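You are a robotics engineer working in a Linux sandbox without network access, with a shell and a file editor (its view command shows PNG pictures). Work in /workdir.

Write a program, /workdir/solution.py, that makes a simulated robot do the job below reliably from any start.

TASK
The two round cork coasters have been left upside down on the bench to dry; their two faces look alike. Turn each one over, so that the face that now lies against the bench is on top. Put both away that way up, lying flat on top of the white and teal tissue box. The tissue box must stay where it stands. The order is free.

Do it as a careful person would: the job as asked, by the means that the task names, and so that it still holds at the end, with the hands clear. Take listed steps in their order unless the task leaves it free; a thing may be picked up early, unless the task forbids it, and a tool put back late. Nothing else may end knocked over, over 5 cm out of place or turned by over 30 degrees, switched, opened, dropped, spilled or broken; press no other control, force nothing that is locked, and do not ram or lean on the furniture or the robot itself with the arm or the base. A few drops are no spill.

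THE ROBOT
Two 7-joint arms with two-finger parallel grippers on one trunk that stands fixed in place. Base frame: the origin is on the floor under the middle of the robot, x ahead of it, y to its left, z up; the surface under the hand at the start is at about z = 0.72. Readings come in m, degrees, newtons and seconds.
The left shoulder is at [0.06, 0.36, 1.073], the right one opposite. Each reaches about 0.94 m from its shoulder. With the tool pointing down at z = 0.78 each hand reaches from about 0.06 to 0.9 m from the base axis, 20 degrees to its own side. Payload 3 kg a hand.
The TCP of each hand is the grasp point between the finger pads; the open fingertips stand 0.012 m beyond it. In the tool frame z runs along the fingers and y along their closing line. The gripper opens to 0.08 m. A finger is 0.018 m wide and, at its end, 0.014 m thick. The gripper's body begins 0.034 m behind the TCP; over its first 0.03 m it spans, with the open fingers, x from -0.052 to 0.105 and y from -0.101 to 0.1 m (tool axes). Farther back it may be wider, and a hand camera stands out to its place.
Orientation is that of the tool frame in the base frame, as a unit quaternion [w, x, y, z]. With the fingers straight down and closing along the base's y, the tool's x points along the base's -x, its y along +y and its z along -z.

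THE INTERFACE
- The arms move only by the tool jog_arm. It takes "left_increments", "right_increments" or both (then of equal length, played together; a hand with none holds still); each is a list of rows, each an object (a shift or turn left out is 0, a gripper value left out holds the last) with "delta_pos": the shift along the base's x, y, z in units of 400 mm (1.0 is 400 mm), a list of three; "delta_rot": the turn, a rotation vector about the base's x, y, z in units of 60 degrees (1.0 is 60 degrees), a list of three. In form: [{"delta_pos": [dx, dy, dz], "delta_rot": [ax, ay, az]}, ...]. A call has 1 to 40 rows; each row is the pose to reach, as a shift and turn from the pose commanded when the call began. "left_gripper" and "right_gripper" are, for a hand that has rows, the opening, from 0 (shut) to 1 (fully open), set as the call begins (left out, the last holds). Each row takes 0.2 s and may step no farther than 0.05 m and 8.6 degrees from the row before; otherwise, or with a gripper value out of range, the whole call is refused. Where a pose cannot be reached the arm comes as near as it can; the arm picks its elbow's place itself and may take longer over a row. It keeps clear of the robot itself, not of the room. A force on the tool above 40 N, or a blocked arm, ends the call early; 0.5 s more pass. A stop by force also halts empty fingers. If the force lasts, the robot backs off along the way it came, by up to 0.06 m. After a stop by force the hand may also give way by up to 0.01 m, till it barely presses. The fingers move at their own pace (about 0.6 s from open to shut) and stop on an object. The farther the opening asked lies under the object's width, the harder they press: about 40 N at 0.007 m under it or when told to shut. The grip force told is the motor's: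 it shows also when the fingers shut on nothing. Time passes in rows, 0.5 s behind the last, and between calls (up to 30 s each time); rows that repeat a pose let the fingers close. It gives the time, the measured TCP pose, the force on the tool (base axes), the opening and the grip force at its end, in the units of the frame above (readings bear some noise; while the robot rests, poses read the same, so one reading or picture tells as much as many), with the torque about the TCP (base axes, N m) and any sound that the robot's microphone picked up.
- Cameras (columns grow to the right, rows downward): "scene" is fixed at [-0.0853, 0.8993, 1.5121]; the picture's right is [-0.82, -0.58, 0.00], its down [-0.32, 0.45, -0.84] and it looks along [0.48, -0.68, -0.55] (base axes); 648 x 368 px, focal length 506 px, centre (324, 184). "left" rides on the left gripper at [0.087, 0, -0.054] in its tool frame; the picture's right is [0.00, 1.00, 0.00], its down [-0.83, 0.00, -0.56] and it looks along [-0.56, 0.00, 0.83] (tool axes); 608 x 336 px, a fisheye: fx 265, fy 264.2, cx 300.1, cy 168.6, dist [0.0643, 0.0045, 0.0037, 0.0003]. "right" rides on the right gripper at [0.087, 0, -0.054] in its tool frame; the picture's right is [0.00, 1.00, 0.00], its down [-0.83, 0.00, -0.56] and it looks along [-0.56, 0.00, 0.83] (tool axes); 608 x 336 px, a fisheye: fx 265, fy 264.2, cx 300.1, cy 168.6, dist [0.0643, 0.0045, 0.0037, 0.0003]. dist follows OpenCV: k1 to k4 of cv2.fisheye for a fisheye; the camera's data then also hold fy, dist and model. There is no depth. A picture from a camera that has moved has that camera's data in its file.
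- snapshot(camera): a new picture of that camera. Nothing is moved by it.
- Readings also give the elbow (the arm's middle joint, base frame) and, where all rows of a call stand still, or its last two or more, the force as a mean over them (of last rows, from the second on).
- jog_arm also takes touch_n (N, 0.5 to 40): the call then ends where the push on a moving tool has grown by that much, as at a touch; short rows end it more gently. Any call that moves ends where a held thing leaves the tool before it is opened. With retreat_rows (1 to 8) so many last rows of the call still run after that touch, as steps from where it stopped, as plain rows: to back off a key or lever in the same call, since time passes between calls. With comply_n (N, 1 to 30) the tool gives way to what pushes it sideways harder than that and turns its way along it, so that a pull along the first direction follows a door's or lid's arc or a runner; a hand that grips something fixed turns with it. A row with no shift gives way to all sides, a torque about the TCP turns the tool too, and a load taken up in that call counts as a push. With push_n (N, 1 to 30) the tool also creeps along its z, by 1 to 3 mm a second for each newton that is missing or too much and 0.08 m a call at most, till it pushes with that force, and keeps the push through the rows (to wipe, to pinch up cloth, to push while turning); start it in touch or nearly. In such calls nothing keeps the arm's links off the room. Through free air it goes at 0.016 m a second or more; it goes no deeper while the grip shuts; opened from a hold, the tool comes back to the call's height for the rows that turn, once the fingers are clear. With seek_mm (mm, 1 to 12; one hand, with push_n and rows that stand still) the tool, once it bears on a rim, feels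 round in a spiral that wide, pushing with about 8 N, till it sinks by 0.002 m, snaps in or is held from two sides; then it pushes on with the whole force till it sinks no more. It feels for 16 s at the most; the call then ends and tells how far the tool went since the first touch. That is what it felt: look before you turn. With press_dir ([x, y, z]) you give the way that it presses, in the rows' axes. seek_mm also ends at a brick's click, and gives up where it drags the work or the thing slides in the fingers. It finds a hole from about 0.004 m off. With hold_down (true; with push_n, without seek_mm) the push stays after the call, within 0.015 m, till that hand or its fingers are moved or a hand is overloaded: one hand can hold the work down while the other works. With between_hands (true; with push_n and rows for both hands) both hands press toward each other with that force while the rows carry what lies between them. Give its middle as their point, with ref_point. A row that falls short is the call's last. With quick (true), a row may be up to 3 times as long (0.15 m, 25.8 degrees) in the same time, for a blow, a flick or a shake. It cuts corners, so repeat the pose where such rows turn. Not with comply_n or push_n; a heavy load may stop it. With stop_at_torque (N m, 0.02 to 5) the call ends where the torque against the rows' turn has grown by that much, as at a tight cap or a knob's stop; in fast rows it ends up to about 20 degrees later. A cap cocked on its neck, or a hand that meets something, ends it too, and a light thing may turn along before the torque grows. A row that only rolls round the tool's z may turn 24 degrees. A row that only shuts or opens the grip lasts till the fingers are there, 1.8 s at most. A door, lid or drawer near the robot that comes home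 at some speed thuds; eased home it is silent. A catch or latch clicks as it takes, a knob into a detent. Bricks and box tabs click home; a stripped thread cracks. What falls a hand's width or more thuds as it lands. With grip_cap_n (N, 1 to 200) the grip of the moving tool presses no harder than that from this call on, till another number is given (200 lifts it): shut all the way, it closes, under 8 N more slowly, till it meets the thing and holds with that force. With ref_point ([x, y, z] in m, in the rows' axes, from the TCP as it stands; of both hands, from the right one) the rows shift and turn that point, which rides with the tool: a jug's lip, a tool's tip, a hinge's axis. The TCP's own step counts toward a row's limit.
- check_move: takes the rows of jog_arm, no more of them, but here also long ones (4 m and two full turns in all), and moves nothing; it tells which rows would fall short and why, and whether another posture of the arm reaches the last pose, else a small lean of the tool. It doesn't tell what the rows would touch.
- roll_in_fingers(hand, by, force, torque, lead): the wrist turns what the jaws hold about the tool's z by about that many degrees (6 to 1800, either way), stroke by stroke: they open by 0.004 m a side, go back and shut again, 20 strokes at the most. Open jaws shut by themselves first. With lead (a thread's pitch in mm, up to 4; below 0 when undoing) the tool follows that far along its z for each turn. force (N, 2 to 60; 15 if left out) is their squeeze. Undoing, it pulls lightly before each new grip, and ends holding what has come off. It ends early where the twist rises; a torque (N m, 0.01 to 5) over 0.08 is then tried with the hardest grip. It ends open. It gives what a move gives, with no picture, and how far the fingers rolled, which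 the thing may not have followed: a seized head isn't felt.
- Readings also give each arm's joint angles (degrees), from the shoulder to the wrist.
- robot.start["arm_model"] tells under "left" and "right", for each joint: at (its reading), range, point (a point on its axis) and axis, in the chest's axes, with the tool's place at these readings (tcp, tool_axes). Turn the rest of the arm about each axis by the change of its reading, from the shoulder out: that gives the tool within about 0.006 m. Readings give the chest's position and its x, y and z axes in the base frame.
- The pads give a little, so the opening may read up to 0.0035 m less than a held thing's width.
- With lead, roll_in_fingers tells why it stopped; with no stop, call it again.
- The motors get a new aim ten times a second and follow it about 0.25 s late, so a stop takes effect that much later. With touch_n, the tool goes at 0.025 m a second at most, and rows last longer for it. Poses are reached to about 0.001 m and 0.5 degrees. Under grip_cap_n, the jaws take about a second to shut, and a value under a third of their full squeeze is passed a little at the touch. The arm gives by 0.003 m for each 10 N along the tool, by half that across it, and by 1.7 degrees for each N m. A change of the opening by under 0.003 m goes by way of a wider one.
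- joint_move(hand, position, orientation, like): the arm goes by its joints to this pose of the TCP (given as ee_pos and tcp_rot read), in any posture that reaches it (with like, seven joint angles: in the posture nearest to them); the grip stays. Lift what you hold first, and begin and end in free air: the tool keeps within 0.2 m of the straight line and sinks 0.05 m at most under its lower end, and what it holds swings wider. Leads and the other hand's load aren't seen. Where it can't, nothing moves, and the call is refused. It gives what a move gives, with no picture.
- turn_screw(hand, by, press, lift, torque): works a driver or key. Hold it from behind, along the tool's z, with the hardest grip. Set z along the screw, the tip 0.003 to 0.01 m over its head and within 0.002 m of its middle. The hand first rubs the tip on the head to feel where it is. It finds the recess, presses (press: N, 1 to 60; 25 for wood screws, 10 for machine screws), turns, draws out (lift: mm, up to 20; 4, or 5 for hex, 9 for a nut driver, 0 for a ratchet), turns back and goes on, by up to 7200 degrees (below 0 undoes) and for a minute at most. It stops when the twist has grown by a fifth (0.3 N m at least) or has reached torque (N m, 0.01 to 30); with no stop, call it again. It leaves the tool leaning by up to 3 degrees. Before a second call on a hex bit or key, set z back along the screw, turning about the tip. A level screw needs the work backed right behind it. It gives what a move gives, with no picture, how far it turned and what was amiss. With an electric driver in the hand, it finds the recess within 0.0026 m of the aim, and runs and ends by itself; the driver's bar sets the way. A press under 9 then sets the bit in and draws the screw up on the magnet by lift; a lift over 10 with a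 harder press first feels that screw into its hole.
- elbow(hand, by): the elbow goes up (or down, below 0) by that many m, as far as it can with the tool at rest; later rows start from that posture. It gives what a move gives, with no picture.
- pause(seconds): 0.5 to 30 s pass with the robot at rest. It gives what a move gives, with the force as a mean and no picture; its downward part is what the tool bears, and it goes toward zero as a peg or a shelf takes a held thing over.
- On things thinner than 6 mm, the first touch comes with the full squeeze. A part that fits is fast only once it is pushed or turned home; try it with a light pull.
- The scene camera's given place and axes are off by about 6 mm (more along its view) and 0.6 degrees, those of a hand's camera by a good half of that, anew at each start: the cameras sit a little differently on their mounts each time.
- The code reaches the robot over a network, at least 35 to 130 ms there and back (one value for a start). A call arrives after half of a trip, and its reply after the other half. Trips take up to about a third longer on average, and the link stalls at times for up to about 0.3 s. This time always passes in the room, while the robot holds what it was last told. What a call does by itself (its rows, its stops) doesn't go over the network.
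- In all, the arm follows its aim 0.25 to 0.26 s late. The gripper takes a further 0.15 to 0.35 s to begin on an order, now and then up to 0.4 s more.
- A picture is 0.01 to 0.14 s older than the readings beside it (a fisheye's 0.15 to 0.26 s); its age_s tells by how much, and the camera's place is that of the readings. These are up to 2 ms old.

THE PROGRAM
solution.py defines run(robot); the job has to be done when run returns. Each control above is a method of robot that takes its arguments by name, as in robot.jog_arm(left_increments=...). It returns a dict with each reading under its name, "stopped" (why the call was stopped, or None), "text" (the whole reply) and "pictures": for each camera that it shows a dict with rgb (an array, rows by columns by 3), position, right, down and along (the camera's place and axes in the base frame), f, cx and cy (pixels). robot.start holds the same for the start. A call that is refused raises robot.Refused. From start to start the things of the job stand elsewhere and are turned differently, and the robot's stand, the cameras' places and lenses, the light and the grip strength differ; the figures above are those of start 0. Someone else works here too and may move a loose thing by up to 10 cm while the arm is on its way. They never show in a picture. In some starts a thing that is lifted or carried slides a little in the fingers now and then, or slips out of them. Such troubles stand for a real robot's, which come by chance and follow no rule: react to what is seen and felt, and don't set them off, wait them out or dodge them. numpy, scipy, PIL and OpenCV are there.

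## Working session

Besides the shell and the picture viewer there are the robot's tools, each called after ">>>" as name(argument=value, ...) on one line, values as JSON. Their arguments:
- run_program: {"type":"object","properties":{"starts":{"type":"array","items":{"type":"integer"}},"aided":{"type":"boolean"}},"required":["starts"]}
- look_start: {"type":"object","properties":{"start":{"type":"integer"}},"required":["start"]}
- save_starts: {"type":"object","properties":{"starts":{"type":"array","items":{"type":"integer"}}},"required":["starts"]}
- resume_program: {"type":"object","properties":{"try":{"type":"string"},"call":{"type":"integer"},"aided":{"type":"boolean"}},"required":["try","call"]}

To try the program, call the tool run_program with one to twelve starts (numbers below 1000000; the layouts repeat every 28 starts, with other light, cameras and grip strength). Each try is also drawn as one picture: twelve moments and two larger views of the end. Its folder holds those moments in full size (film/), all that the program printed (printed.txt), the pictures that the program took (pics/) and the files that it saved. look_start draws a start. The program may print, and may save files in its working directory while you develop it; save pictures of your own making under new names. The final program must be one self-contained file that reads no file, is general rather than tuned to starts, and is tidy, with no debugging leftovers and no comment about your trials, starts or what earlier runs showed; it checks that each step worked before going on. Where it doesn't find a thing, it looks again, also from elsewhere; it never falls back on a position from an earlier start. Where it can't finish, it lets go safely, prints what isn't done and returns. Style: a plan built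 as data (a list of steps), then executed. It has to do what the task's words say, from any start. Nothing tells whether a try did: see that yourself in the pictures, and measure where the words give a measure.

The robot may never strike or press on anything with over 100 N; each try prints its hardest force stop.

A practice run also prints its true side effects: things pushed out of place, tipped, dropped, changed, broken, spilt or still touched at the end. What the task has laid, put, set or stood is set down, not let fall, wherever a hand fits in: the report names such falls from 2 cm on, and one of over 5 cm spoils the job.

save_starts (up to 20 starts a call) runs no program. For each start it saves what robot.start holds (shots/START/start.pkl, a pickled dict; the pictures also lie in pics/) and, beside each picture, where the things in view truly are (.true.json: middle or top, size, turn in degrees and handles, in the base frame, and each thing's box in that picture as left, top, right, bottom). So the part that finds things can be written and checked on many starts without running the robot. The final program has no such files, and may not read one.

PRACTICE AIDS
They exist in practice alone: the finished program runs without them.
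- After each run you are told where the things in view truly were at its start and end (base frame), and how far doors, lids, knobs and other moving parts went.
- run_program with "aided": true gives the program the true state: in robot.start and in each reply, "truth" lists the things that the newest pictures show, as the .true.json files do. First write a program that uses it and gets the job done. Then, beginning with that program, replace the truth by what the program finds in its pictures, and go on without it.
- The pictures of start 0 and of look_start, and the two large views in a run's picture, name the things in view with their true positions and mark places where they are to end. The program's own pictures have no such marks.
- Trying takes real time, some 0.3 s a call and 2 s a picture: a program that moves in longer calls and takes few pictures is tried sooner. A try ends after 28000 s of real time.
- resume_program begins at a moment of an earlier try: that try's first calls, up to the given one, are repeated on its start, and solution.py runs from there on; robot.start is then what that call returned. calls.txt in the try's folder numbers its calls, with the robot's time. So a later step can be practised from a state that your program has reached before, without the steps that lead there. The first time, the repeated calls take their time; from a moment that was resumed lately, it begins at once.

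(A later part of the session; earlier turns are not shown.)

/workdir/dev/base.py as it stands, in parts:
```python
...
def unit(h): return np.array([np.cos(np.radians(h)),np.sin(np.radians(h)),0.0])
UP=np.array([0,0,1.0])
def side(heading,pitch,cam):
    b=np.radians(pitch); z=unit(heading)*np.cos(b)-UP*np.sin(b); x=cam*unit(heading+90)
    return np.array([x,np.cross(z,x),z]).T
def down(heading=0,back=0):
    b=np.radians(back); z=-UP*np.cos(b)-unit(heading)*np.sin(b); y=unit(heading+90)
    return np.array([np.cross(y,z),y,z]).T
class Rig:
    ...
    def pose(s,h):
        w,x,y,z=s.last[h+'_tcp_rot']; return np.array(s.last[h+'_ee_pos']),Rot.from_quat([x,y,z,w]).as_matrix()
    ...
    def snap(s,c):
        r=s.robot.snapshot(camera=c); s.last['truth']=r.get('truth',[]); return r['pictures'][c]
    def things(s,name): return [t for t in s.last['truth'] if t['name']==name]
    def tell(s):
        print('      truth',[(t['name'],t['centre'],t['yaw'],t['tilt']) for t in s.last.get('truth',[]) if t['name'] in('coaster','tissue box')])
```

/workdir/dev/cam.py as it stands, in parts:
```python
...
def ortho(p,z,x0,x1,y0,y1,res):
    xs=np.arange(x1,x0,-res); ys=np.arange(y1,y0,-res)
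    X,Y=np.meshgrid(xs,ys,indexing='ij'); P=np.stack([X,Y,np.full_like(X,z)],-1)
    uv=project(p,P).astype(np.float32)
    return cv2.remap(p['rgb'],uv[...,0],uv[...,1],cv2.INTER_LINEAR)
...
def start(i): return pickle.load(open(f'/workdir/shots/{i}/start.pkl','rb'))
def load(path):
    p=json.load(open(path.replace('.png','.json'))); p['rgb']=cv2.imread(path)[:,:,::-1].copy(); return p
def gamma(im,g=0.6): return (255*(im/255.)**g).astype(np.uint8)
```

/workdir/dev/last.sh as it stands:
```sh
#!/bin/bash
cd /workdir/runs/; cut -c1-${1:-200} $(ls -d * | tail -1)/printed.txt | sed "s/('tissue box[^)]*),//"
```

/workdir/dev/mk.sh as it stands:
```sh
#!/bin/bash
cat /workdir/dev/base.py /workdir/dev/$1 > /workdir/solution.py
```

>>> run_program(starts=[9], aided=true)

```text
start 9: the program ran to its end; ended at 44 s after 35 calls; force stops 0; side effects: coaster is still touched; picture: runs/006_start9/film.png
truly, at the start (base frame, m): coaster middle [0.687, -0.009, 0.723], turned -90.0 degrees; tissue box middle [0.572, 0.345, 0.756], turned -125.0 degrees; coaster middle [0.682, -0.13, 0.723], turned -90.0 degrees; left bench drawer middle [0.694, 0.198, 0.593], slid to 0.0 (shut 0.0, open 0.36)
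truly, at the end (base frame, m): coaster middle [0.687, -0.009, 0.723], turned -90.0 degrees; tissue box middle [0.572, 0.345, 0.756], turned -125.0 degrees; coaster middle [0.558, -0.191, 0.723], turned -92.0 degrees; room key middle [0.865, -0.25, 0.721], turned -90.0 degrees; right bench drawer middle [0.694, -0.399, 0.593], slid to 0.0 (shut 0.0, open 0.36); coiled ivory cable middle [0.967, -0.018, 0.727]; front left coiled white cable wide plug middle [0.951, 0.05, 0.735], turned 25.0 degrees; left bench drawer middle [0.694, 0.198, 0.593], slid to 0.0 (shut 0.0, open 0.36); clear organiser box middle [0.997, -0.02, 0.733], turned -90.0 degrees; front left coiled white cable middle [0.969, 0.045, 0.727]; back middle coiled white cable wide plug middle [1.015, -0.019, 0.734], turned 30.0 degrees
truly, parts that move: left bench drawer slides from 0 (shut) to 360 (open) mm: 0 at the start, 0 to 0 on the way, 0 at the end; right bench drawer slides from 0 (shut) to 360 (open) mm: 0 at the start, 0 to 0 on the way, 0 at the end
ter', [0.687, -0.009, 0.723], -90.0, 180), ('tissue box', [0.572, 0.345, 0.756], -125.0, 0), ('coaster', [0.66, -0.2, 0.723], -90.0, 180)]
 right t 26.0 [0.6583, -0.1999, 0.7402] [-0.002, 0.0, 1.0, 0.0] F [0.5, 0.5, -0.2] w 0.0 30.0 [12.6, 43.4, 2.3, 108.3, -3.3, 28.6, 17.2]
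   !! ["stopped in row 6 (right hand): the force on the tool changed by as much as was asked; the commanded pose now lies on the row's line, as far along as the tool got"]
 right t 27.7 [0.6587, -0.2007, 0.7382] [-0.002, 0.0, 1.0, 0.0] F [1.3, 0.2, 0.8] w 0.0 30.2 [12.5, 43.7, 2.3, 108.1, -3.3, 28.4, 17.1]
 right t 29.7 [0.6592, -0.1999, 0.7382] [0.0, 0.0, 1.0, 0.0] F [-0.7, -1.6, 9.6] w 0.0 30.8 [12.6, 43.7, 2.2, 108.1, -3.3, 28.2, 17.2]
 right t 31.1 [0.6317, -0.1994, 0.7382] [0.003, 0.001, 1.0, 0.0] F [4.1, -0.7, 11.5] w 0.0 29.7 [13.3, 40.8, 2.1, 114.4, -3.4, 24.6, 18.1]
      truth [('coaster', [0.687, -0.009, 0.723], -90.0, 180), ('tissue box', [0.572, 0.345, 0.756], -125.0, 0), ('coaster', [0.647, -0.199, 0.723], -90.0, 180)]
 right t 32.9 [0.6284, -0.2008, 0.7515] [-0.002, 0.0, 1.0, 0.0] F [0.5, -0.6, 0.4] w 0.0 30.3 [13.1, 38.6, 2.3, 115.6, -3.3, 26.0, 17.9]
      truth [('coaster', [0.687, -0.009, 0.723], -90.0, 180), ('tissue box', [0.572, 0.345, 0.756], -125.0, 0), ('coaster', [0.643, -0.199, 0.723], -90.0, 180)]
 right t 35.0 [0.7045, -0.1911, 0.753] [-0.003, 0.0, 1.0, -0.001] F [0.2, -0.1, -0.4] w 0.0483 0.1 [12.5, 47.6, 2.3, 96.9, -2.9, 35.8, 16.5]
 right t 37.0 [0.7049, -0.1912, 0.7322] [0.0, -0.001, 1.0, 0.0] F [-5.5, 0.7, 9.2] w 0.0482 0.0 [12.6, 50.3, 2.2, 95.7, -3.0, 34.1, 16.4]
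 right t 38.6 [0.6822, -0.1916, 0.7324] [0.001, 0.001, 1.0, 0.0] F [3.8, 0.1, 6.5] w 0.0483 0.0 [13.0, 47.4, 2.1, 101.8, -3.1, 30.8, 17.2]
      truth []
 right t 40.3 [0.6571, -0.1915, 0.7323] [0.001, 0.0, 1.0, 0.0] F [4.5, 0.3, 6.5] w 0.0483 0.1 [13.6, 44.5, 2.1, 107.8, -3.2, 27.6, 17.9]
      truth [('coaster', [0.687, -0.009, 0.723], -90.0, 180), ('tissue box', [0.572, 0.345, 0.756], -125.0, 0), ('coaster', [0.605, -0.192, 0.723], -93.0, 180)]
 right t 41.9 [0.6317, -0.1898, 0.7323] [0.001, 0.0, 1.0, 0.0] F [4.4, -0.4, 6.1] w 0.0483 0.0 [14.3, 41.9, 2.0, 113.3, -3.3, 24.7, 18.8]
      truth []
 right t 43.6 [0.6096, -0.1903, 0.7323] [0.002, 0.0, 1.0, 0.0] F [7.7, 1.0, 10.6] w 0.0483 0.0 [15.0, 39.7, 1.9, 118.2, -3.4, 21.8, 19.6]
      truth [('coaster', [0.687, -0.009, 0.723], -90.0, 180), ('tissue box', [0.572, 0.345, 0.756], -125.0, 0), ('coaster', [0.558, -0.191, 0.723], -92.0, 180)]
```

```bash
/workdir/dev/last.sh 130
```

```text
      truth [('coaster', [0.687, -0.009, 0.723], -90.0, 180),  ('coaster', [0.682
 right t 3.7 [0.6816, -0.1302, 0.7594] [-0.002, 0.0, 1.0, 0.0] F [0.0, 0.2, -0.8] w 0.0 30.6 [17.6, 46.4, 2.8, 98.2, -3.5, 35.7, 2
      truth [('coaster', [0.687, -0.009, 0.723], -90.0, 180),  ('coaster', [0.692
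 right t 6.5 [0.6919, -0.1986, 0.7434] [-0.002, 0.001, 1.0, 0.0] F [0.0, -0.1, 0.1] w 0.0 30.4 [11.9, 46.9, 2.4, 100.3, -3.3, 33.0
   !! ["stopped in row 9 (right hand): the force on the tool changed by as much as was asked; the commanded pose now lies on the r
 right t 8.8 [0.6917, -0.1987, 0.7381] [-0.001, 0.0, 1.0, 0.0] F [1.3, 1.1, 1.4] w 0.0 29.9 [12.0, 47.6, 2.4, 100.0, -3.3, 32.6, 1
 right t 10.8 [0.6917, -0.1987, 0.7381] [0.0, 0.0, 1.0, 0.0] F [-0.2, 1.6, 5.4] w 0.0 29.8 [12.0, 47.6, 2.4, 100.1, -3.3, 32.4, 16
 right t 13.6 [0.663, -0.1982, 0.7382] [0.0, 0.0, 1.0, 0.0] F [2.1, -0.9, 5.3] w 0.0 30.2 [12.6, 44.2, 2.3, 107.1, -3.4, 28.7, 17.
      truth [('coaster', [0.687, -0.009, 0.723], -90.0, 180),  ('coaster', [0.667
 right t 15.4 [0.6606, -0.1981, 0.7549] [-0.001, 0.0, 1.0, 0.0] F [0.4, -0.1, 0.0] w 0.0 30.3 [12.5, 41.8, 2.5, 108.4, -3.3, 30.1,
      truth [('coaster', [0.687, -0.009, 0.723], -90.0, 180),  ('coaster', [0.664
 right t 17.3 [0.6621, -0.2, 0.7397] [-0.002, 0.0, 1.0, 0.0] F [0.6, 0.1, 0.0] w 0.0 30.4 [12.4, 43.9, 2.3, 107.3, -3.4, 29.0, 17.
   !! ["stopped in row 5 (right hand): the force on the tool changed by as much as was asked; the commanded pose now lies on the r
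 right t 18.8 [0.6616, -0.1991, 0.7383] [-0.002, 0.0, 1.0, 0.0] F [-0.7, -1.1, -0.1] w 0.0 30.6 [12.5, 44.1, 2.3, 107.3, -3.4, 28.
 right t 20.8 [0.6632, -0.1996, 0.7381] [0.0, 0.0, 1.0, 0.0] F [-2.2, -0.2, 6.5] w 0.0 29.9 [12.5, 44.2, 2.3, 107.1, -3.4, 28.8, 1
 right t 22.1 [0.6342, -0.1999, 0.7381] [0.0, 0.001, 1.0, 0.0] F [2.6, 0.2, 6.3] w 0.0 30.4 [13.1, 41.1, 2.2, 113.7, -3.5, 25.3, 1
      truth [('coaster', [0.687, -0.009, 0.723], -90.0, 180),  ('coaster', [0.662
 right t 24.0 [0.6323, -0.201, 0.7554] [-0.001, 0.0, 1.0, 0.0] F [0.3, -0.7, -0.8] w 0.0 30.0 [12.9, 38.5, 2.4, 115.0, -3.3, 26.7,
      truth [('coaster', [0.687, -0.009, 0.723], -90.0, 180),  ('coaster', [0.66,
 right t 26.0 [0.6583, -0.1999, 0.7402] [-0.002, 0.0, 1.0, 0.0] F [0.5, 0.5, -0.2] w 0.0 30.0 [12.6, 43.4, 2.3, 108.3, -3.3, 28.6,
   !! ["stopped in row 6 (right hand): the force on the tool changed by as much as was asked; the commanded pose now lies on the r
 right t 27.7 [0.6587, -0.2007, 0.7382] [-0.002, 0.0, 1.0, 0.0] F [1.3, 0.2, 0.8] w 0.0 30.2 [12.5, 43.7, 2.3, 108.1, -3.3, 28.4, 
 right t 29.7 [0.6592, -0.1999, 0.7382] [0.0, 0.0, 1.0, 0.0] F [-0.7, -1.6, 9.6] w 0.0 30.8 [12.6, 43.7, 2.2, 108.1, -3.3, 28.2, 1
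 right t 31.1 [0.6317, -0.1994, 0.7382] [0.003, 0.001, 1.0, 0.0] F [4.1, -0.7, 11.5] w 0.0 29.7 [13.3, 40.8, 2.1, 114.4, -3.4, 24.
      truth [('coaster', [0.687, -0.009, 0.723], -90.0, 180),  ('coaster', [0.647
 right t 32.9 [0.6284, -0.2008, 0.7515] [-0.002, 0.0, 1.0, 0.0] F [0.5, -0.6, 0.4] w 0.0 30.3 [13.1, 38.6, 2.3, 115.6, -3.3, 26.0,
      truth [('coaster', [0.687, -0.009, 0.723], -90.0, 180),  ('coaster', [0.643
 right t 35.0 [0.7045, -0.1911, 0.753] [-0.003, 0.0, 1.0, -0.001] F [0.2, -0.1, -0.4] w 0.0483 0.1 [12.5, 47.6, 2.3, 96.9, -2.9, 3
 right t 37.0 [0.7049, -0.1912, 0.7322] [0.0, -0.001, 1.0, 0.0] F [-5.5, 0.7, 9.2] w 0.0482 0.0 [12.6, 50.3, 2.2, 95.7, -3.0, 34.1
 right t 38.6 [0.6822, -0.1916, 0.7324] [0.001, 0.001, 1.0, 0.0] F [3.8, 0.1, 6.5] w 0.0483 0.0 [13.0, 47.4, 2.1, 101.8, -3.1, 30.
      truth []
 right t 40.3 [0.6571, -0.1915, 0.7323] [0.001, 0.0, 1.0, 0.0] F [4.5, 0.3, 6.5] w 0.0483 0.1 [13.6, 44.5, 2.1, 107.8, -3.2, 27.6,
      truth [('coaster', [0.687, -0.009, 0.723], -90.0, 180),  ('coaster', [0.605
 right t 41.9 [0.6317, -0.1898, 0.7323] [0.001, 0.0, 1.0, 0.0] F [4.4, -0.4, 6.1] w 0.0483 0.0 [14.3, 41.9, 2.0, 113.3, -3.3, 24.7
      truth []
 right t 43.6 [0.6096, -0.1903, 0.7323] [0.002, 0.0, 1.0, 0.0] F [7.7, 1.0, 10.6] w 0.0483 0.0 [15.0, 39.7, 1.9, 118.2, -3.4, 21.8
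      truth [('coaster', [0.687, -0.009, 0.723], -90.0, 180),  ('coaster', [0.558
```

```bash
cd /workdir/dev; cat > e4.py <<'EOF'
class Abort(Exception): pass
def run(robot):
    try: job(robot)
    except Abort: print('abort')
def job(robot):
    g=Rig(robot); Z=0.72
    def go(*a,**k):
        if g.go(*a,**k) and 'touch_n' not in k: g.snap('right'); g.tell(); raise Abort
    edge=[t for t in g.last['truth'] if 'handles' in t][0]['handles'][0][0]+0.013
    def coasters(): g.snap('right'); g.tell(); return sorted([np.array(t['centre']) for t in g.things('coaster')],key=lambda c:np.linalg.norm(c-g.pose('right')[0]))
    c=min(coasters(),key=lambda c:c[1])
    for k in range(2):
        go('right',[([c[0]+0.065,c[1],0.77],down(0,0))],grip=0.6,settle=1); c2=coasters()[0]
        if np.linalg.norm(c2-c)<0.003: break
        c=c2
    go('right',[([c[0]+0.065,c[1],0.7345],down(0,0))],speed=0.03,settle=2)
    go('right',[([edge+0.016+0.0523,c[1],0.7345],None)],speed=0.04,settle=2); coasters()
    go('right',[([edge+0.075,c[1],0.737],None),([edge+0.075,c[1],0.76],None)],speed=0.04)
    go('right',[([edge+0.07,c[1],0.82],down(0,25))],settle=2); c=coasters()[0]
    go('right',[([edge+0.17,-0.35,0.92],down(0,45))])
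    B=20; R=side(0,B,1); zt=R[:,2]
    far=np.array([c[0]+0.05,c[1],Z]); up=np.cross(zt,[0,1,0])
    tcp=far+0.003*up-zt*(0.1-0.026+0.012)+[0.011,0,0.001]
    go('left',[([0.45,0.15,0.97],None),([edge-0.03,c[1]+0.05,0.9],R)])
    go('left',[(tcp+[-0.035,0,0.08],R),(tcp+[-0.035,0,0],R)],speed=0.1,settle=2); g.snap('left'); g.snap('right'); g.snap('scene')
    go('left',[(tcp,R)],speed=0.03,settle=2); g.snap('left'); g.snap('right'); g.tell()
    go('left',[(None,None)],grip=0,settle=5); g.snap('right'); g.tell(); g.snap('left')
    go('left',[(tcp+[0,0,0.08],R),([edge+0.1,-0.1,0.85],R)],speed=0.1,settle=2); g.snap('left'); g.snap('right'); g.tell()
    go('left',[(None,Rot.from_rotvec(zt*np.radians(90)).as_matrix()@R)]); g.snap('right'); g.tell()
    go('left',[(None,side(0,B,-1))]); g.snap('right'); g.tell(); g.snap('left'); g.snap('scene')
    box=[t for t in robot.start['truth'] if t['name']=='tissue box'][0]; bc=np.array(box['centre']); bc[2]=0.792
    n=(box['yaw']-30)%90+30; end=round((n-box['yaw'])/90)%2==0; h=np.clip(n,50,100)
    spot=bc-unit(n)*((0.116 if end else 0.059)-0.018)+(0 if end else 0.055*unit(n+90))
    R=side(h,B,-1); zt=R[:,2]; up=np.cross(zt,unit(h+90)); print('place',n,end,spot)
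    tcp=spot+0.05*unit(h)+0.003*up-zt*0.088+0.001*UP
    go('right',[([edge+0.17,-0.35,0.95],down(0,0))])
    go('left',[(tcp+[0,0,0.04],R)],settle=2); g.snap('left'); g.tell()
    go('left',[(tcp,R)],speed=0.03,settle=2); g.snap('left'); g.tell(); g.snap('scene')
    for w in (0.3,0.6,1): go('left',[(None,None)],grip=w,settle=1); g.snap('left'); g.tell()
    go('left',[(tcp-0.006*UP,R),(tcp-0.006*UP-0.04*unit(h),R)],speed=0.04);  g.snap('left'); g.tell()
    go('left',[(tcp+0.1*UP-0.04*unit(h),R)]);  g.snap('left'); g.tell()
EOF
./mk.sh e4.py
```

```text
(no output)
```

>>> run_program(starts=[0], aided=true)

```text
start 0: the program ran to its end; ended at 64 s after 46 calls; force stops 0; side effects: none; picture: runs/007_start0/film.png
truly, at the start (base frame, m): coaster middle [0.587, -0.009, 0.723], turned -90.0 degrees; tissue box middle [0.518, 0.287, 0.756], turned -83.0 degrees; coaster middle [0.582, -0.13, 0.723], turned -90.0 degrees; room key middle [0.765, -0.25, 0.721], turned -90.0 degrees; left bench drawer middle [0.594, 0.198, 0.593], slid to 0.0 (shut 0.0, open 0.36); coiled ivory cable small plug middle [0.843, -0.035, 0.732], turned -177.0 degrees; front left coiled white cable wide plug middle [0.851, 0.05, 0.735], turned 25.0 degrees; right bench drawer middle [0.594, -0.399, 0.593], slid to 0.0 (shut 0.0, open 0.36)
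truly, at the end (base frame, m): coaster middle [0.587, -0.009, 0.723], turned -90.0 degrees; tissue box middle [0.518, 0.287, 0.756], turned -83.0 degrees; coaster middle [0.53, 0.182, 0.795], turned -174.0 degrees; room key middle [0.765, -0.25, 0.721], turned -90.0 degrees; left bench drawer middle [0.594, 0.198, 0.593], slid to 0.0 (shut 0.0, open 0.36); right bench drawer middle [0.594, -0.399, 0.593], slid to 0.0 (shut 0.0, open 0.36); front left coiled white cable wide plug middle [0.851, 0.05, 0.735], turned 25.0 degrees; coiled ivory cable small plug middle [0.843, -0.035, 0.732], turned -177.0 degrees; front left coiled white cable middle [0.869, 0.045, 0.727]; front left coiled white cable small plug middle [0.88, 0.066, 0.733], turned 40.0 degrees; coiled ivory cable middle [0.867, -0.018, 0.727]; coiled ivory cable wide plug middle [0.886, -0.027, 0.735], turned -162.0 degrees; back left coiled white cable small plug middle [0.912, 0.057, 0.735], turned 137.0 degrees; clear organiser box middle [0.897, -0.02, 0.733], turned -90.0 degrees; back left coiled white cable wide plug middle [0.926, 0.029, 0.734], turned 119.0 degrees; back middle coiled white cable wide plug middle [0.915, -0.02, 0.734], turned 30.0 degrees
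truly, parts that move: left bench drawer slides from 0 (shut) to 360 (open) mm: 0 at the start, 0 to 0 on the way, 0 at the end; right bench drawer slides from 0 (shut) to 360 (open) mm: 0 at the start, 0 to 0 on the way, 0 at the end
 32.7, 11.7, 120.9, -111.8, 63.0, -119.1]
      truth [('coaster', [0.587, -0.009, 0.723], -90.0, 180), ('tissue box', [0.518, 0.287, 0.756], -83.0, 0), ('coaster', [0.509, -0.1, 0.838], 89.0, 20)]
place 97.0 True [0.5299 0.1897 0.792 ]
 right t 48.6 [0.5483, -0.3489, 0.9495] [0.003, 0.0, 1.0, 0.0] F [0.5, 0.6, -0.1] w 0.0481 0.1 [-2.0, 0.1, 3.3, 138.4, 0.0, 41.2, 1.4]
 left t 52.9 [0.5337, 0.158, 0.8657] [-0.572, 0.818, 0.05, -0.036] F [-0.3, -0.2, 0.1] w 0.0057 39.5 [33.7, 43.2, 6.8, 96.1, -44.3, 102.8, -115.2]
      truth [('coaster', [0.587, -0.009, 0.723], -90.0, 180), ('tissue box', [0.518, 0.287, 0.756], -83.0, 0), ('coaster', [0.53, 0.189, 0.854], -174.0, 20)]
 left t 55.3 [0.5331, 0.1583, 0.8255] [-0.572, 0.818, 0.05, -0.036] F [0.2, -0.1, -0.9] w 0.0057 39.7 [33.7, 47.9, 6.6, 94.4, -44.5, 100.6, -113.2]
      truth [('coaster', [0.587, -0.009, 0.723], -90.0, 180), ('tissue box', [0.518, 0.287, 0.756], -83.0, 0), ('coaster', [0.529, 0.189, 0.814], -174.0, 20)]
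 left t 56.8 [0.5331, 0.1582, 0.8256] [-0.572, 0.818, 0.05, -0.036] F [0.5, -0.2, -1.3] w 0.0246 0.1 [33.7, 47.9, 6.6, 94.4, -44.5, 100.6, -113.2]
      truth [('coaster', [0.587, -0.009, 0.723], -90.0, 180), ('tissue box', [0.518, 0.287, 0.756], -83.0, 0), ('coaster', [0.53, 0.187, 0.808], -174.0, 16)]
 left t 58.2 [0.533, 0.1582, 0.8256] [-0.572, 0.818, 0.05, -0.036] F [0.3, 0.0, -0.7] w 0.0487 0.1 [33.7, 47.9, 6.6, 94.4, -44.5, 100.6, -113.2]
      truth [('coaster', [0.587, -0.009, 0.723], -90.0, 180), ('tissue box', [0.518, 0.287, 0.756], -83.0, 0), ('coaster', [0.53, 0.185, 0.802], -174.0, 8)]
 left t 59.6 [0.533, 0.1582, 0.8256] [-0.572, 0.818, 0.05, -0.036] F [-0.4, -0.9, 0.4] w 0.0794 0.0 [33.7, 47.9, 6.6, 94.4, -44.5, 100.6, -113.2]
      truth [('coaster', [0.587, -0.009, 0.723], -90.0, 180), ('tissue box', [0.518, 0.287, 0.756], -83.0, 0), ('coaster', [0.53, 0.182, 0.795], -174.0, 0)]
 left t 61.6 [0.5383, 0.1175, 0.8202] [-0.572, 0.818, 0.05, -0.036] F [-0.2, 0.5, 0.6] w 0.0794 0.1 [36.4, 53.3, 7.2, 85.0, -43.3, 104.9, -114.2]
      truth [('coaster', [0.587, -0.009, 0.723], -90.0, 180), ('tissue box', [0.518, 0.287, 0.756], -83.0, 0), ('coaster', [0.53, 0.182, 0.795], -174.0, 0)]
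 left t 63.6 [0.5377, 0.1196, 0.926] [-0.572, 0.818, 0.05, -0.036] F [-0.1, 0.6, -0.2] w 0.0794 0.1 [36.1, 41.3, 8.0, 89.6, -43.4, 110.6, -119.0]
      truth [('coaster', [0.587, -0.009, 0.723], -90.0, 180), ('tissue box', [0.518, 0.287, 0.756], -83.0, 0), ('coaster', [0.53, 0.182, 0.795], -174.0, 0)]
```

```bash
/workdir/dev/last.sh 200
```

```text
      truth [('coaster', [0.587, -0.009, 0.723], -90.0, 180),  ('coaster', [0.582, -0.13, 0.723], -90.0, 180)]
 right t 3.1 [0.6478, -0.1298, 0.7696] [0.0, 0.0, 1.0, 0.0] F [0.4, 0.8, -0.7] w 0.0481 0.0 [16.9, 41.0, 4.5, 107.0, -5.5, 32.2, 25.0]
      truth [('coaster', [0.587, -0.009, 0.723], -90.0, 180),  ('coaster', [0.582, -0.13, 0.723], -90.0, 180)]
 right t 5.3 [0.6465, -0.1302, 0.7339] [0.0, 0.0, 1.0, 0.0] F [0.4, 0.2, 0.6] w 0.0481 0.1 [17.3, 45.5, 4.0, 105.4, -5.8, 29.2, 25.2]
 right t 11.5 [0.4454, -0.1298, 0.7348] [0.0, 0.0, 1.0, 0.0] F [0.6, 0.4, -0.1] w 0.0481 0.0 [27.5, 28.8, 2.0, 142.9, -6.8, 8.3, 35.9]
      truth [('coaster', [0.587, -0.009, 0.723], -90.0, 180),  ('coaster', [0.393, -0.13, 0.723], -89.0, 180)]
 right t 12.9 [0.4522, -0.128, 0.7595] [0.0, 0.0, 1.0, 0.0] F [0.6, 0.3, -0.6] w 0.0481 0.0 [26.4, 24.9, 3.0, 143.2, -6.2, 12.0, 35.2]
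 right t 15.4 [0.4485, -0.1291, 0.82] [-0.215, -0.001, 0.977, 0.001] F [-0.3, 0.3, -0.4] w 0.0481 0.1 [13.0, 21.5, 13.9, 130.2, 7.7, 51.3, 20.8]
      truth [('coaster', [0.587, -0.009, 0.723], -90.0, 180),  ('coaster', [0.393, -0.13, 0.723], -89.0, 180)]
 right t 18.2 [0.5487, -0.3509, 0.9196] [-0.381, 0.001, 0.925, 0.0] F [0.0, -0.8, -0.1] w 0.0481 0.0 [-1.8, 28.7, 3.0, 101.0, -0.4, 95.1, 1.7]
 left t 24.2 [0.3481, -0.0795, 0.8997] [0.405, 0.58, 0.58, 0.404] F [0.1, -0.5, 0.5] w 0.0801 0.0 [36.8, 21.0, 37.2, 137.0, -101.7, 75.3, 60.5]
 left t 28.5 [0.3387, -0.1296, 0.7541] [0.405, 0.58, 0.58, 0.404] F [0.1, 0.3, 0.0] w 0.0801 0.1 [47.7, 49.1, 29.2, 119.3, -110.1, 84.6, 67.6]
 left t 30.8 [0.3731, -0.13, 0.7537] [0.405, 0.58, 0.58, 0.404] F [-0.3, -0.2, 0.4] w 0.0801 0.0 [45.0, 49.6, 28.1, 117.5, -113.0, 82.3, 66.0]
      truth [('coaster', [0.587, -0.009, 0.723], -90.0, 180),  ('coaster', [0.393, -0.13, 0.723], -89.0, 180)]
 left t 33.5 [0.373, -0.13, 0.7537] [0.405, 0.58, 0.58, 0.404] F [0.0, -0.1, 0.1] w 0.0057 39.7 [45.1, 49.6, 28.1, 117.5, -113.0, 82.3, 66.0]
      truth [('coaster', [0.587, -0.009, 0.723], -90.0, 180),  ('coaster', [0.404, -0.13, 0.742], -89.0, 160)]
 left t 38.1 [0.4765, -0.0988, 0.8494] [0.405, 0.58, 0.58, 0.404] F [0.1, -0.3, 0.7] w 0.0057 40.4 [33.4, 35.3, 27.3, 121.8, -116.1, 70.0, 58.2]
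      truth [('coaster', [0.587, -0.009, 0.723], -90.0, 180),  ('coaster', [0.507, -0.099, 0.838], -89.0, 160)]
 left t 42.1 [0.4775, -0.1002, 0.8491] [-0.001, 0.82, 0.001, 0.572] F [0.0, -0.8, 0.4] w 0.0057 40.0 [41.3, 33.7, 19.0, 121.0, -113.3, 66.3, -30.7]
      truth [('coaster', [0.587, -0.009, 0.723], -90.0, 180),  ('coaster', [0.508, -0.1, 0.838], -180.0, 90)]
 left t 45.9 [0.4785, -0.0993, 0.8491] [-0.404, 0.58, -0.579, 0.406] F [-0.3, 0.7, -0.5] w 0.0057 39.8 [48.0, 32.7, 11.7, 120.9, -111.8, 63.0, -119.1]
      truth [('coaster', [0.587, -0.009, 0.723], -90.0, 180),  ('coaster', [0.509, -0.1, 0.838], 89.0, 20)]
place 97.0 True [0.5299 0.1897 0.792 ]
 right t 48.6 [0.5483, -0.3489, 0.9495] [0.003, 0.0, 1.0, 0.0] F [0.5, 0.6, -0.1] w 0.0481 0.1 [-2.0, 0.1, 3.3, 138.4, 0.0, 41.2, 1.4]
 left t 52.9 [0.5337, 0.158, 0.8657] [-0.572, 0.818, 0.05, -0.036] F [-0.3, -0.2, 0.1] w 0.0057 39.5 [33.7, 43.2, 6.8, 96.1, -44.3, 102.8, -115.2]
      truth [('coaster', [0.587, -0.009, 0.723], -90.0, 180),  ('coaster', [0.53, 0.189, 0.854], -174.0, 20)]
 left t 55.3 [0.5331, 0.1583, 0.8255] [-0.572, 0.818, 0.05, -0.036] F [0.2, -0.1, -0.9] w 0.0057 39.7 [33.7, 47.9, 6.6, 94.4, -44.5, 100.6, -113.2]
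      truth [('coaster', [0.587, -0.009, 0.723], -90.0, 180),  ('coaster', [0.529, 0.189, 0.814], -174.0, 20)]
 left t 56.8 [0.5331, 0.1582, 0.8256] [-0.572, 0.818, 0.05, -0.036] F [0.5, -0.2, -1.3] w 0.0246 0.1 [33.7, 47.9, 6.6, 94.4, -44.5, 100.6, -113.2]
      truth [('coaster', [0.587, -0.009, 0.723], -90.0, 180),  ('coaster', [0.53, 0.187, 0.808], -174.0, 16)]
 left t 58.2 [0.533, 0.1582, 0.8256] [-0.572, 0.818, 0.05, -0.036] F [0.3, 0.0, -0.7] w 0.0487 0.1 [33.7, 47.9, 6.6, 94.4, -44.5, 100.6, -113.2]
      truth [('coaster', [0.587, -0.009, 0.723], -90.0, 180),  ('coaster', [0.53, 0.185, 0.802], -174.0, 8)]
 left t 59.6 [0.533, 0.1582, 0.8256] [-0.572, 0.818, 0.05, -0.036] F [-0.4, -0.9, 0.4] w 0.0794 0.0 [33.7, 47.9, 6.6, 94.4, -44.5, 100.6, -113.2]
      truth [('coaster', [0.587, -0.009, 0.723], -90.0, 180),  ('coaster', [0.53, 0.182, 0.795], -174.0, 0)]
 left t 61.6 [0.5383, 0.1175, 0.8202] [-0.572, 0.818, 0.05, -0.036] F [-0.2, 0.5, 0.6] w 0.0794 0.1 [36.4, 53.3, 7.2, 85.0, -43.3, 104.9, -114.2]
      truth [('coaster', [0.587, -0.009, 0.723], -90.0, 180),  ('coaster', [0.53, 0.182, 0.795], -174.0, 0)]
 left t 63.6 [0.5377, 0.1196, 0.926] [-0.572, 0.818, 0.05, -0.036] F [-0.1, 0.6, -0.2] w 0.0794 0.1 [36.1, 41.3, 8.0, 89.6, -43.4, 110.6, -119.0]
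      truth [('coaster', [0.587, -0.009, 0.723], -90.0, 180),  ('coaster', [0.53, 0.182, 0.795], -174.0, 0)]
```

```bash
cd /workdir/dev; ls ../runs/007_start0/pics/*.png | xargs -n1 basename | tr '\n' ' '; python3 -c "
from cam import *
import glob
fs=sorted(glob.glob('../runs/007_start0/pics/*.png'))[3:]
ims=[]
for f in fs:
    im=cv2.resize(gamma(load(f)['rgb'],0.7),(456,252)); cv2.putText(im,f[-13:-4],(5,20),0,0.6,(255,255,0)); ims.append(im)
while len(ims)%4: ims.append(0*ims[0])
cv2.imwrite('../view/a.png',np.vstack([np.hstack(ims[i:i+4]) for i in range(0,len(ims),4)])[:,:,::-1])
"
```

```text
000_left.png 000_right.png 000_scene.png 001_right.png 003_right.png 008_right.png 011_right.png 017_left.png 018_right.png 019_scene.png 021_left.png 022_right.png 024_right.png 025_left.png 028_left.png 029_right.png 031_right.png 034_right.png 035_left.png 036_scene.png 040_left.png 042_left.png 043_scene.png 045_left.png 047_left.png 049_left.png 052_left.png 054_left.png 
```

View /workdir/view/a.png

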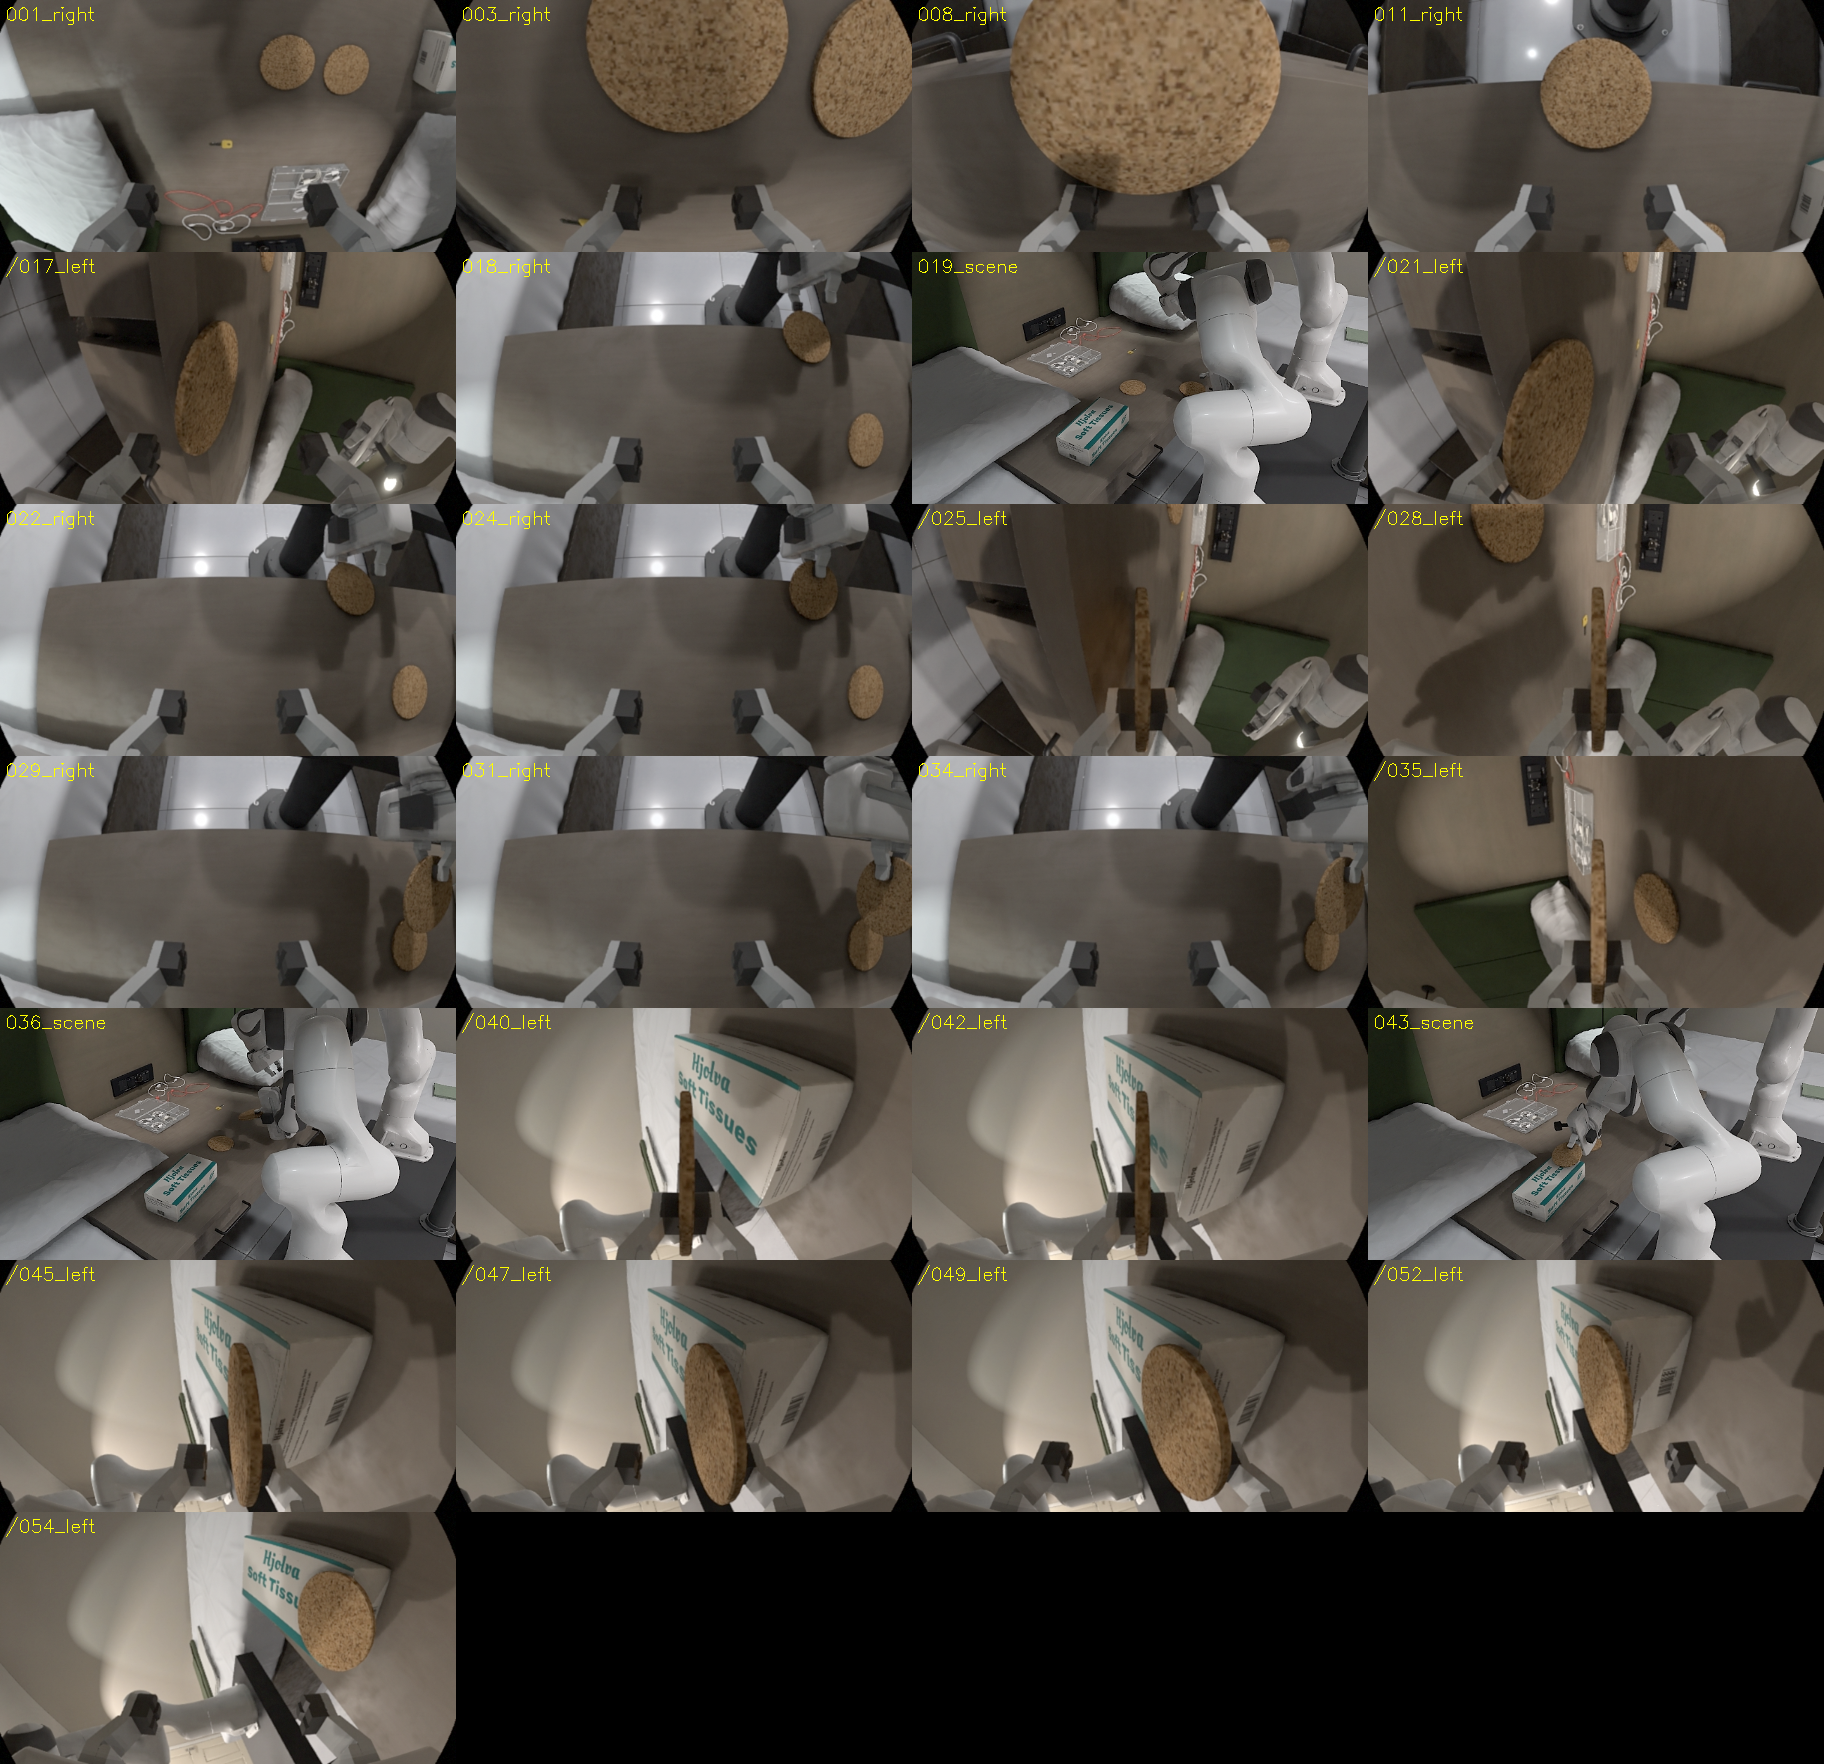

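```bash
cd /workdir/dev; cat > tex.py <<'EOF'
from cam import *
def patch(p,c,z):
    im=ortho(p,z,c[0]-0.06,c[0]+0.06,c[1]-0.06,c[1]+0.06,0.0005)[:240,:240]
    g=np.log(im.astype(np.float32).mean(2)+3)
    return im,cv2.GaussianBlur(g,(0,0),1.5)-cv2.GaussianBlur(g,(0,0),5)
def match(a,b):
    best=[]
    for ang in np.arange(0,360,2):
        r=cv2.warpAffine(a,cv2.getRotationMatrix2D((120,120),ang,1),(240,240))
        best.append(cv2.matchTemplate(b[45:195,45:195],r[62:178,62:178],cv2.TM_CCOEFF_NORMED).max())
    return round(float(max(best)),2),2*int(np.argmax(best))
if __name__=='__main__':
    d='../runs/007_start0/pics/'
    A=patch(load(d+'011_right.png'),(0.393,-0.13),0.726)
    B=patch(load(d+'054_left.png'),(0.53,0.182),0.798)
    C=patch(load('../runs/003_start0/pics/009_right.png'),(0.587,-0.009),0.726)
    D=patch(load(d+'001_right.png'),(0.582,-0.13),0.726)
    for n,X in (('flipped',B),('other',C),('same far',D)): print(n,match(A[1],X[1]),'mirror',match(A[1][:,::-1].copy(),X[1]))
    cv2.imwrite('../view/b.png',cv2.resize(gamma(np.hstack([A[0],B[0],C[0]]),0.7),None,fx=2,fy=2)[:,:,::-1])
EOF
python3 tex.py
```

```text
flipped (0.18, 92) mirror (0.16, 300)
other (0.96, 0) mirror (0.21, 262)
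same far (0.88, 0) mirror (0.22, 148)
```

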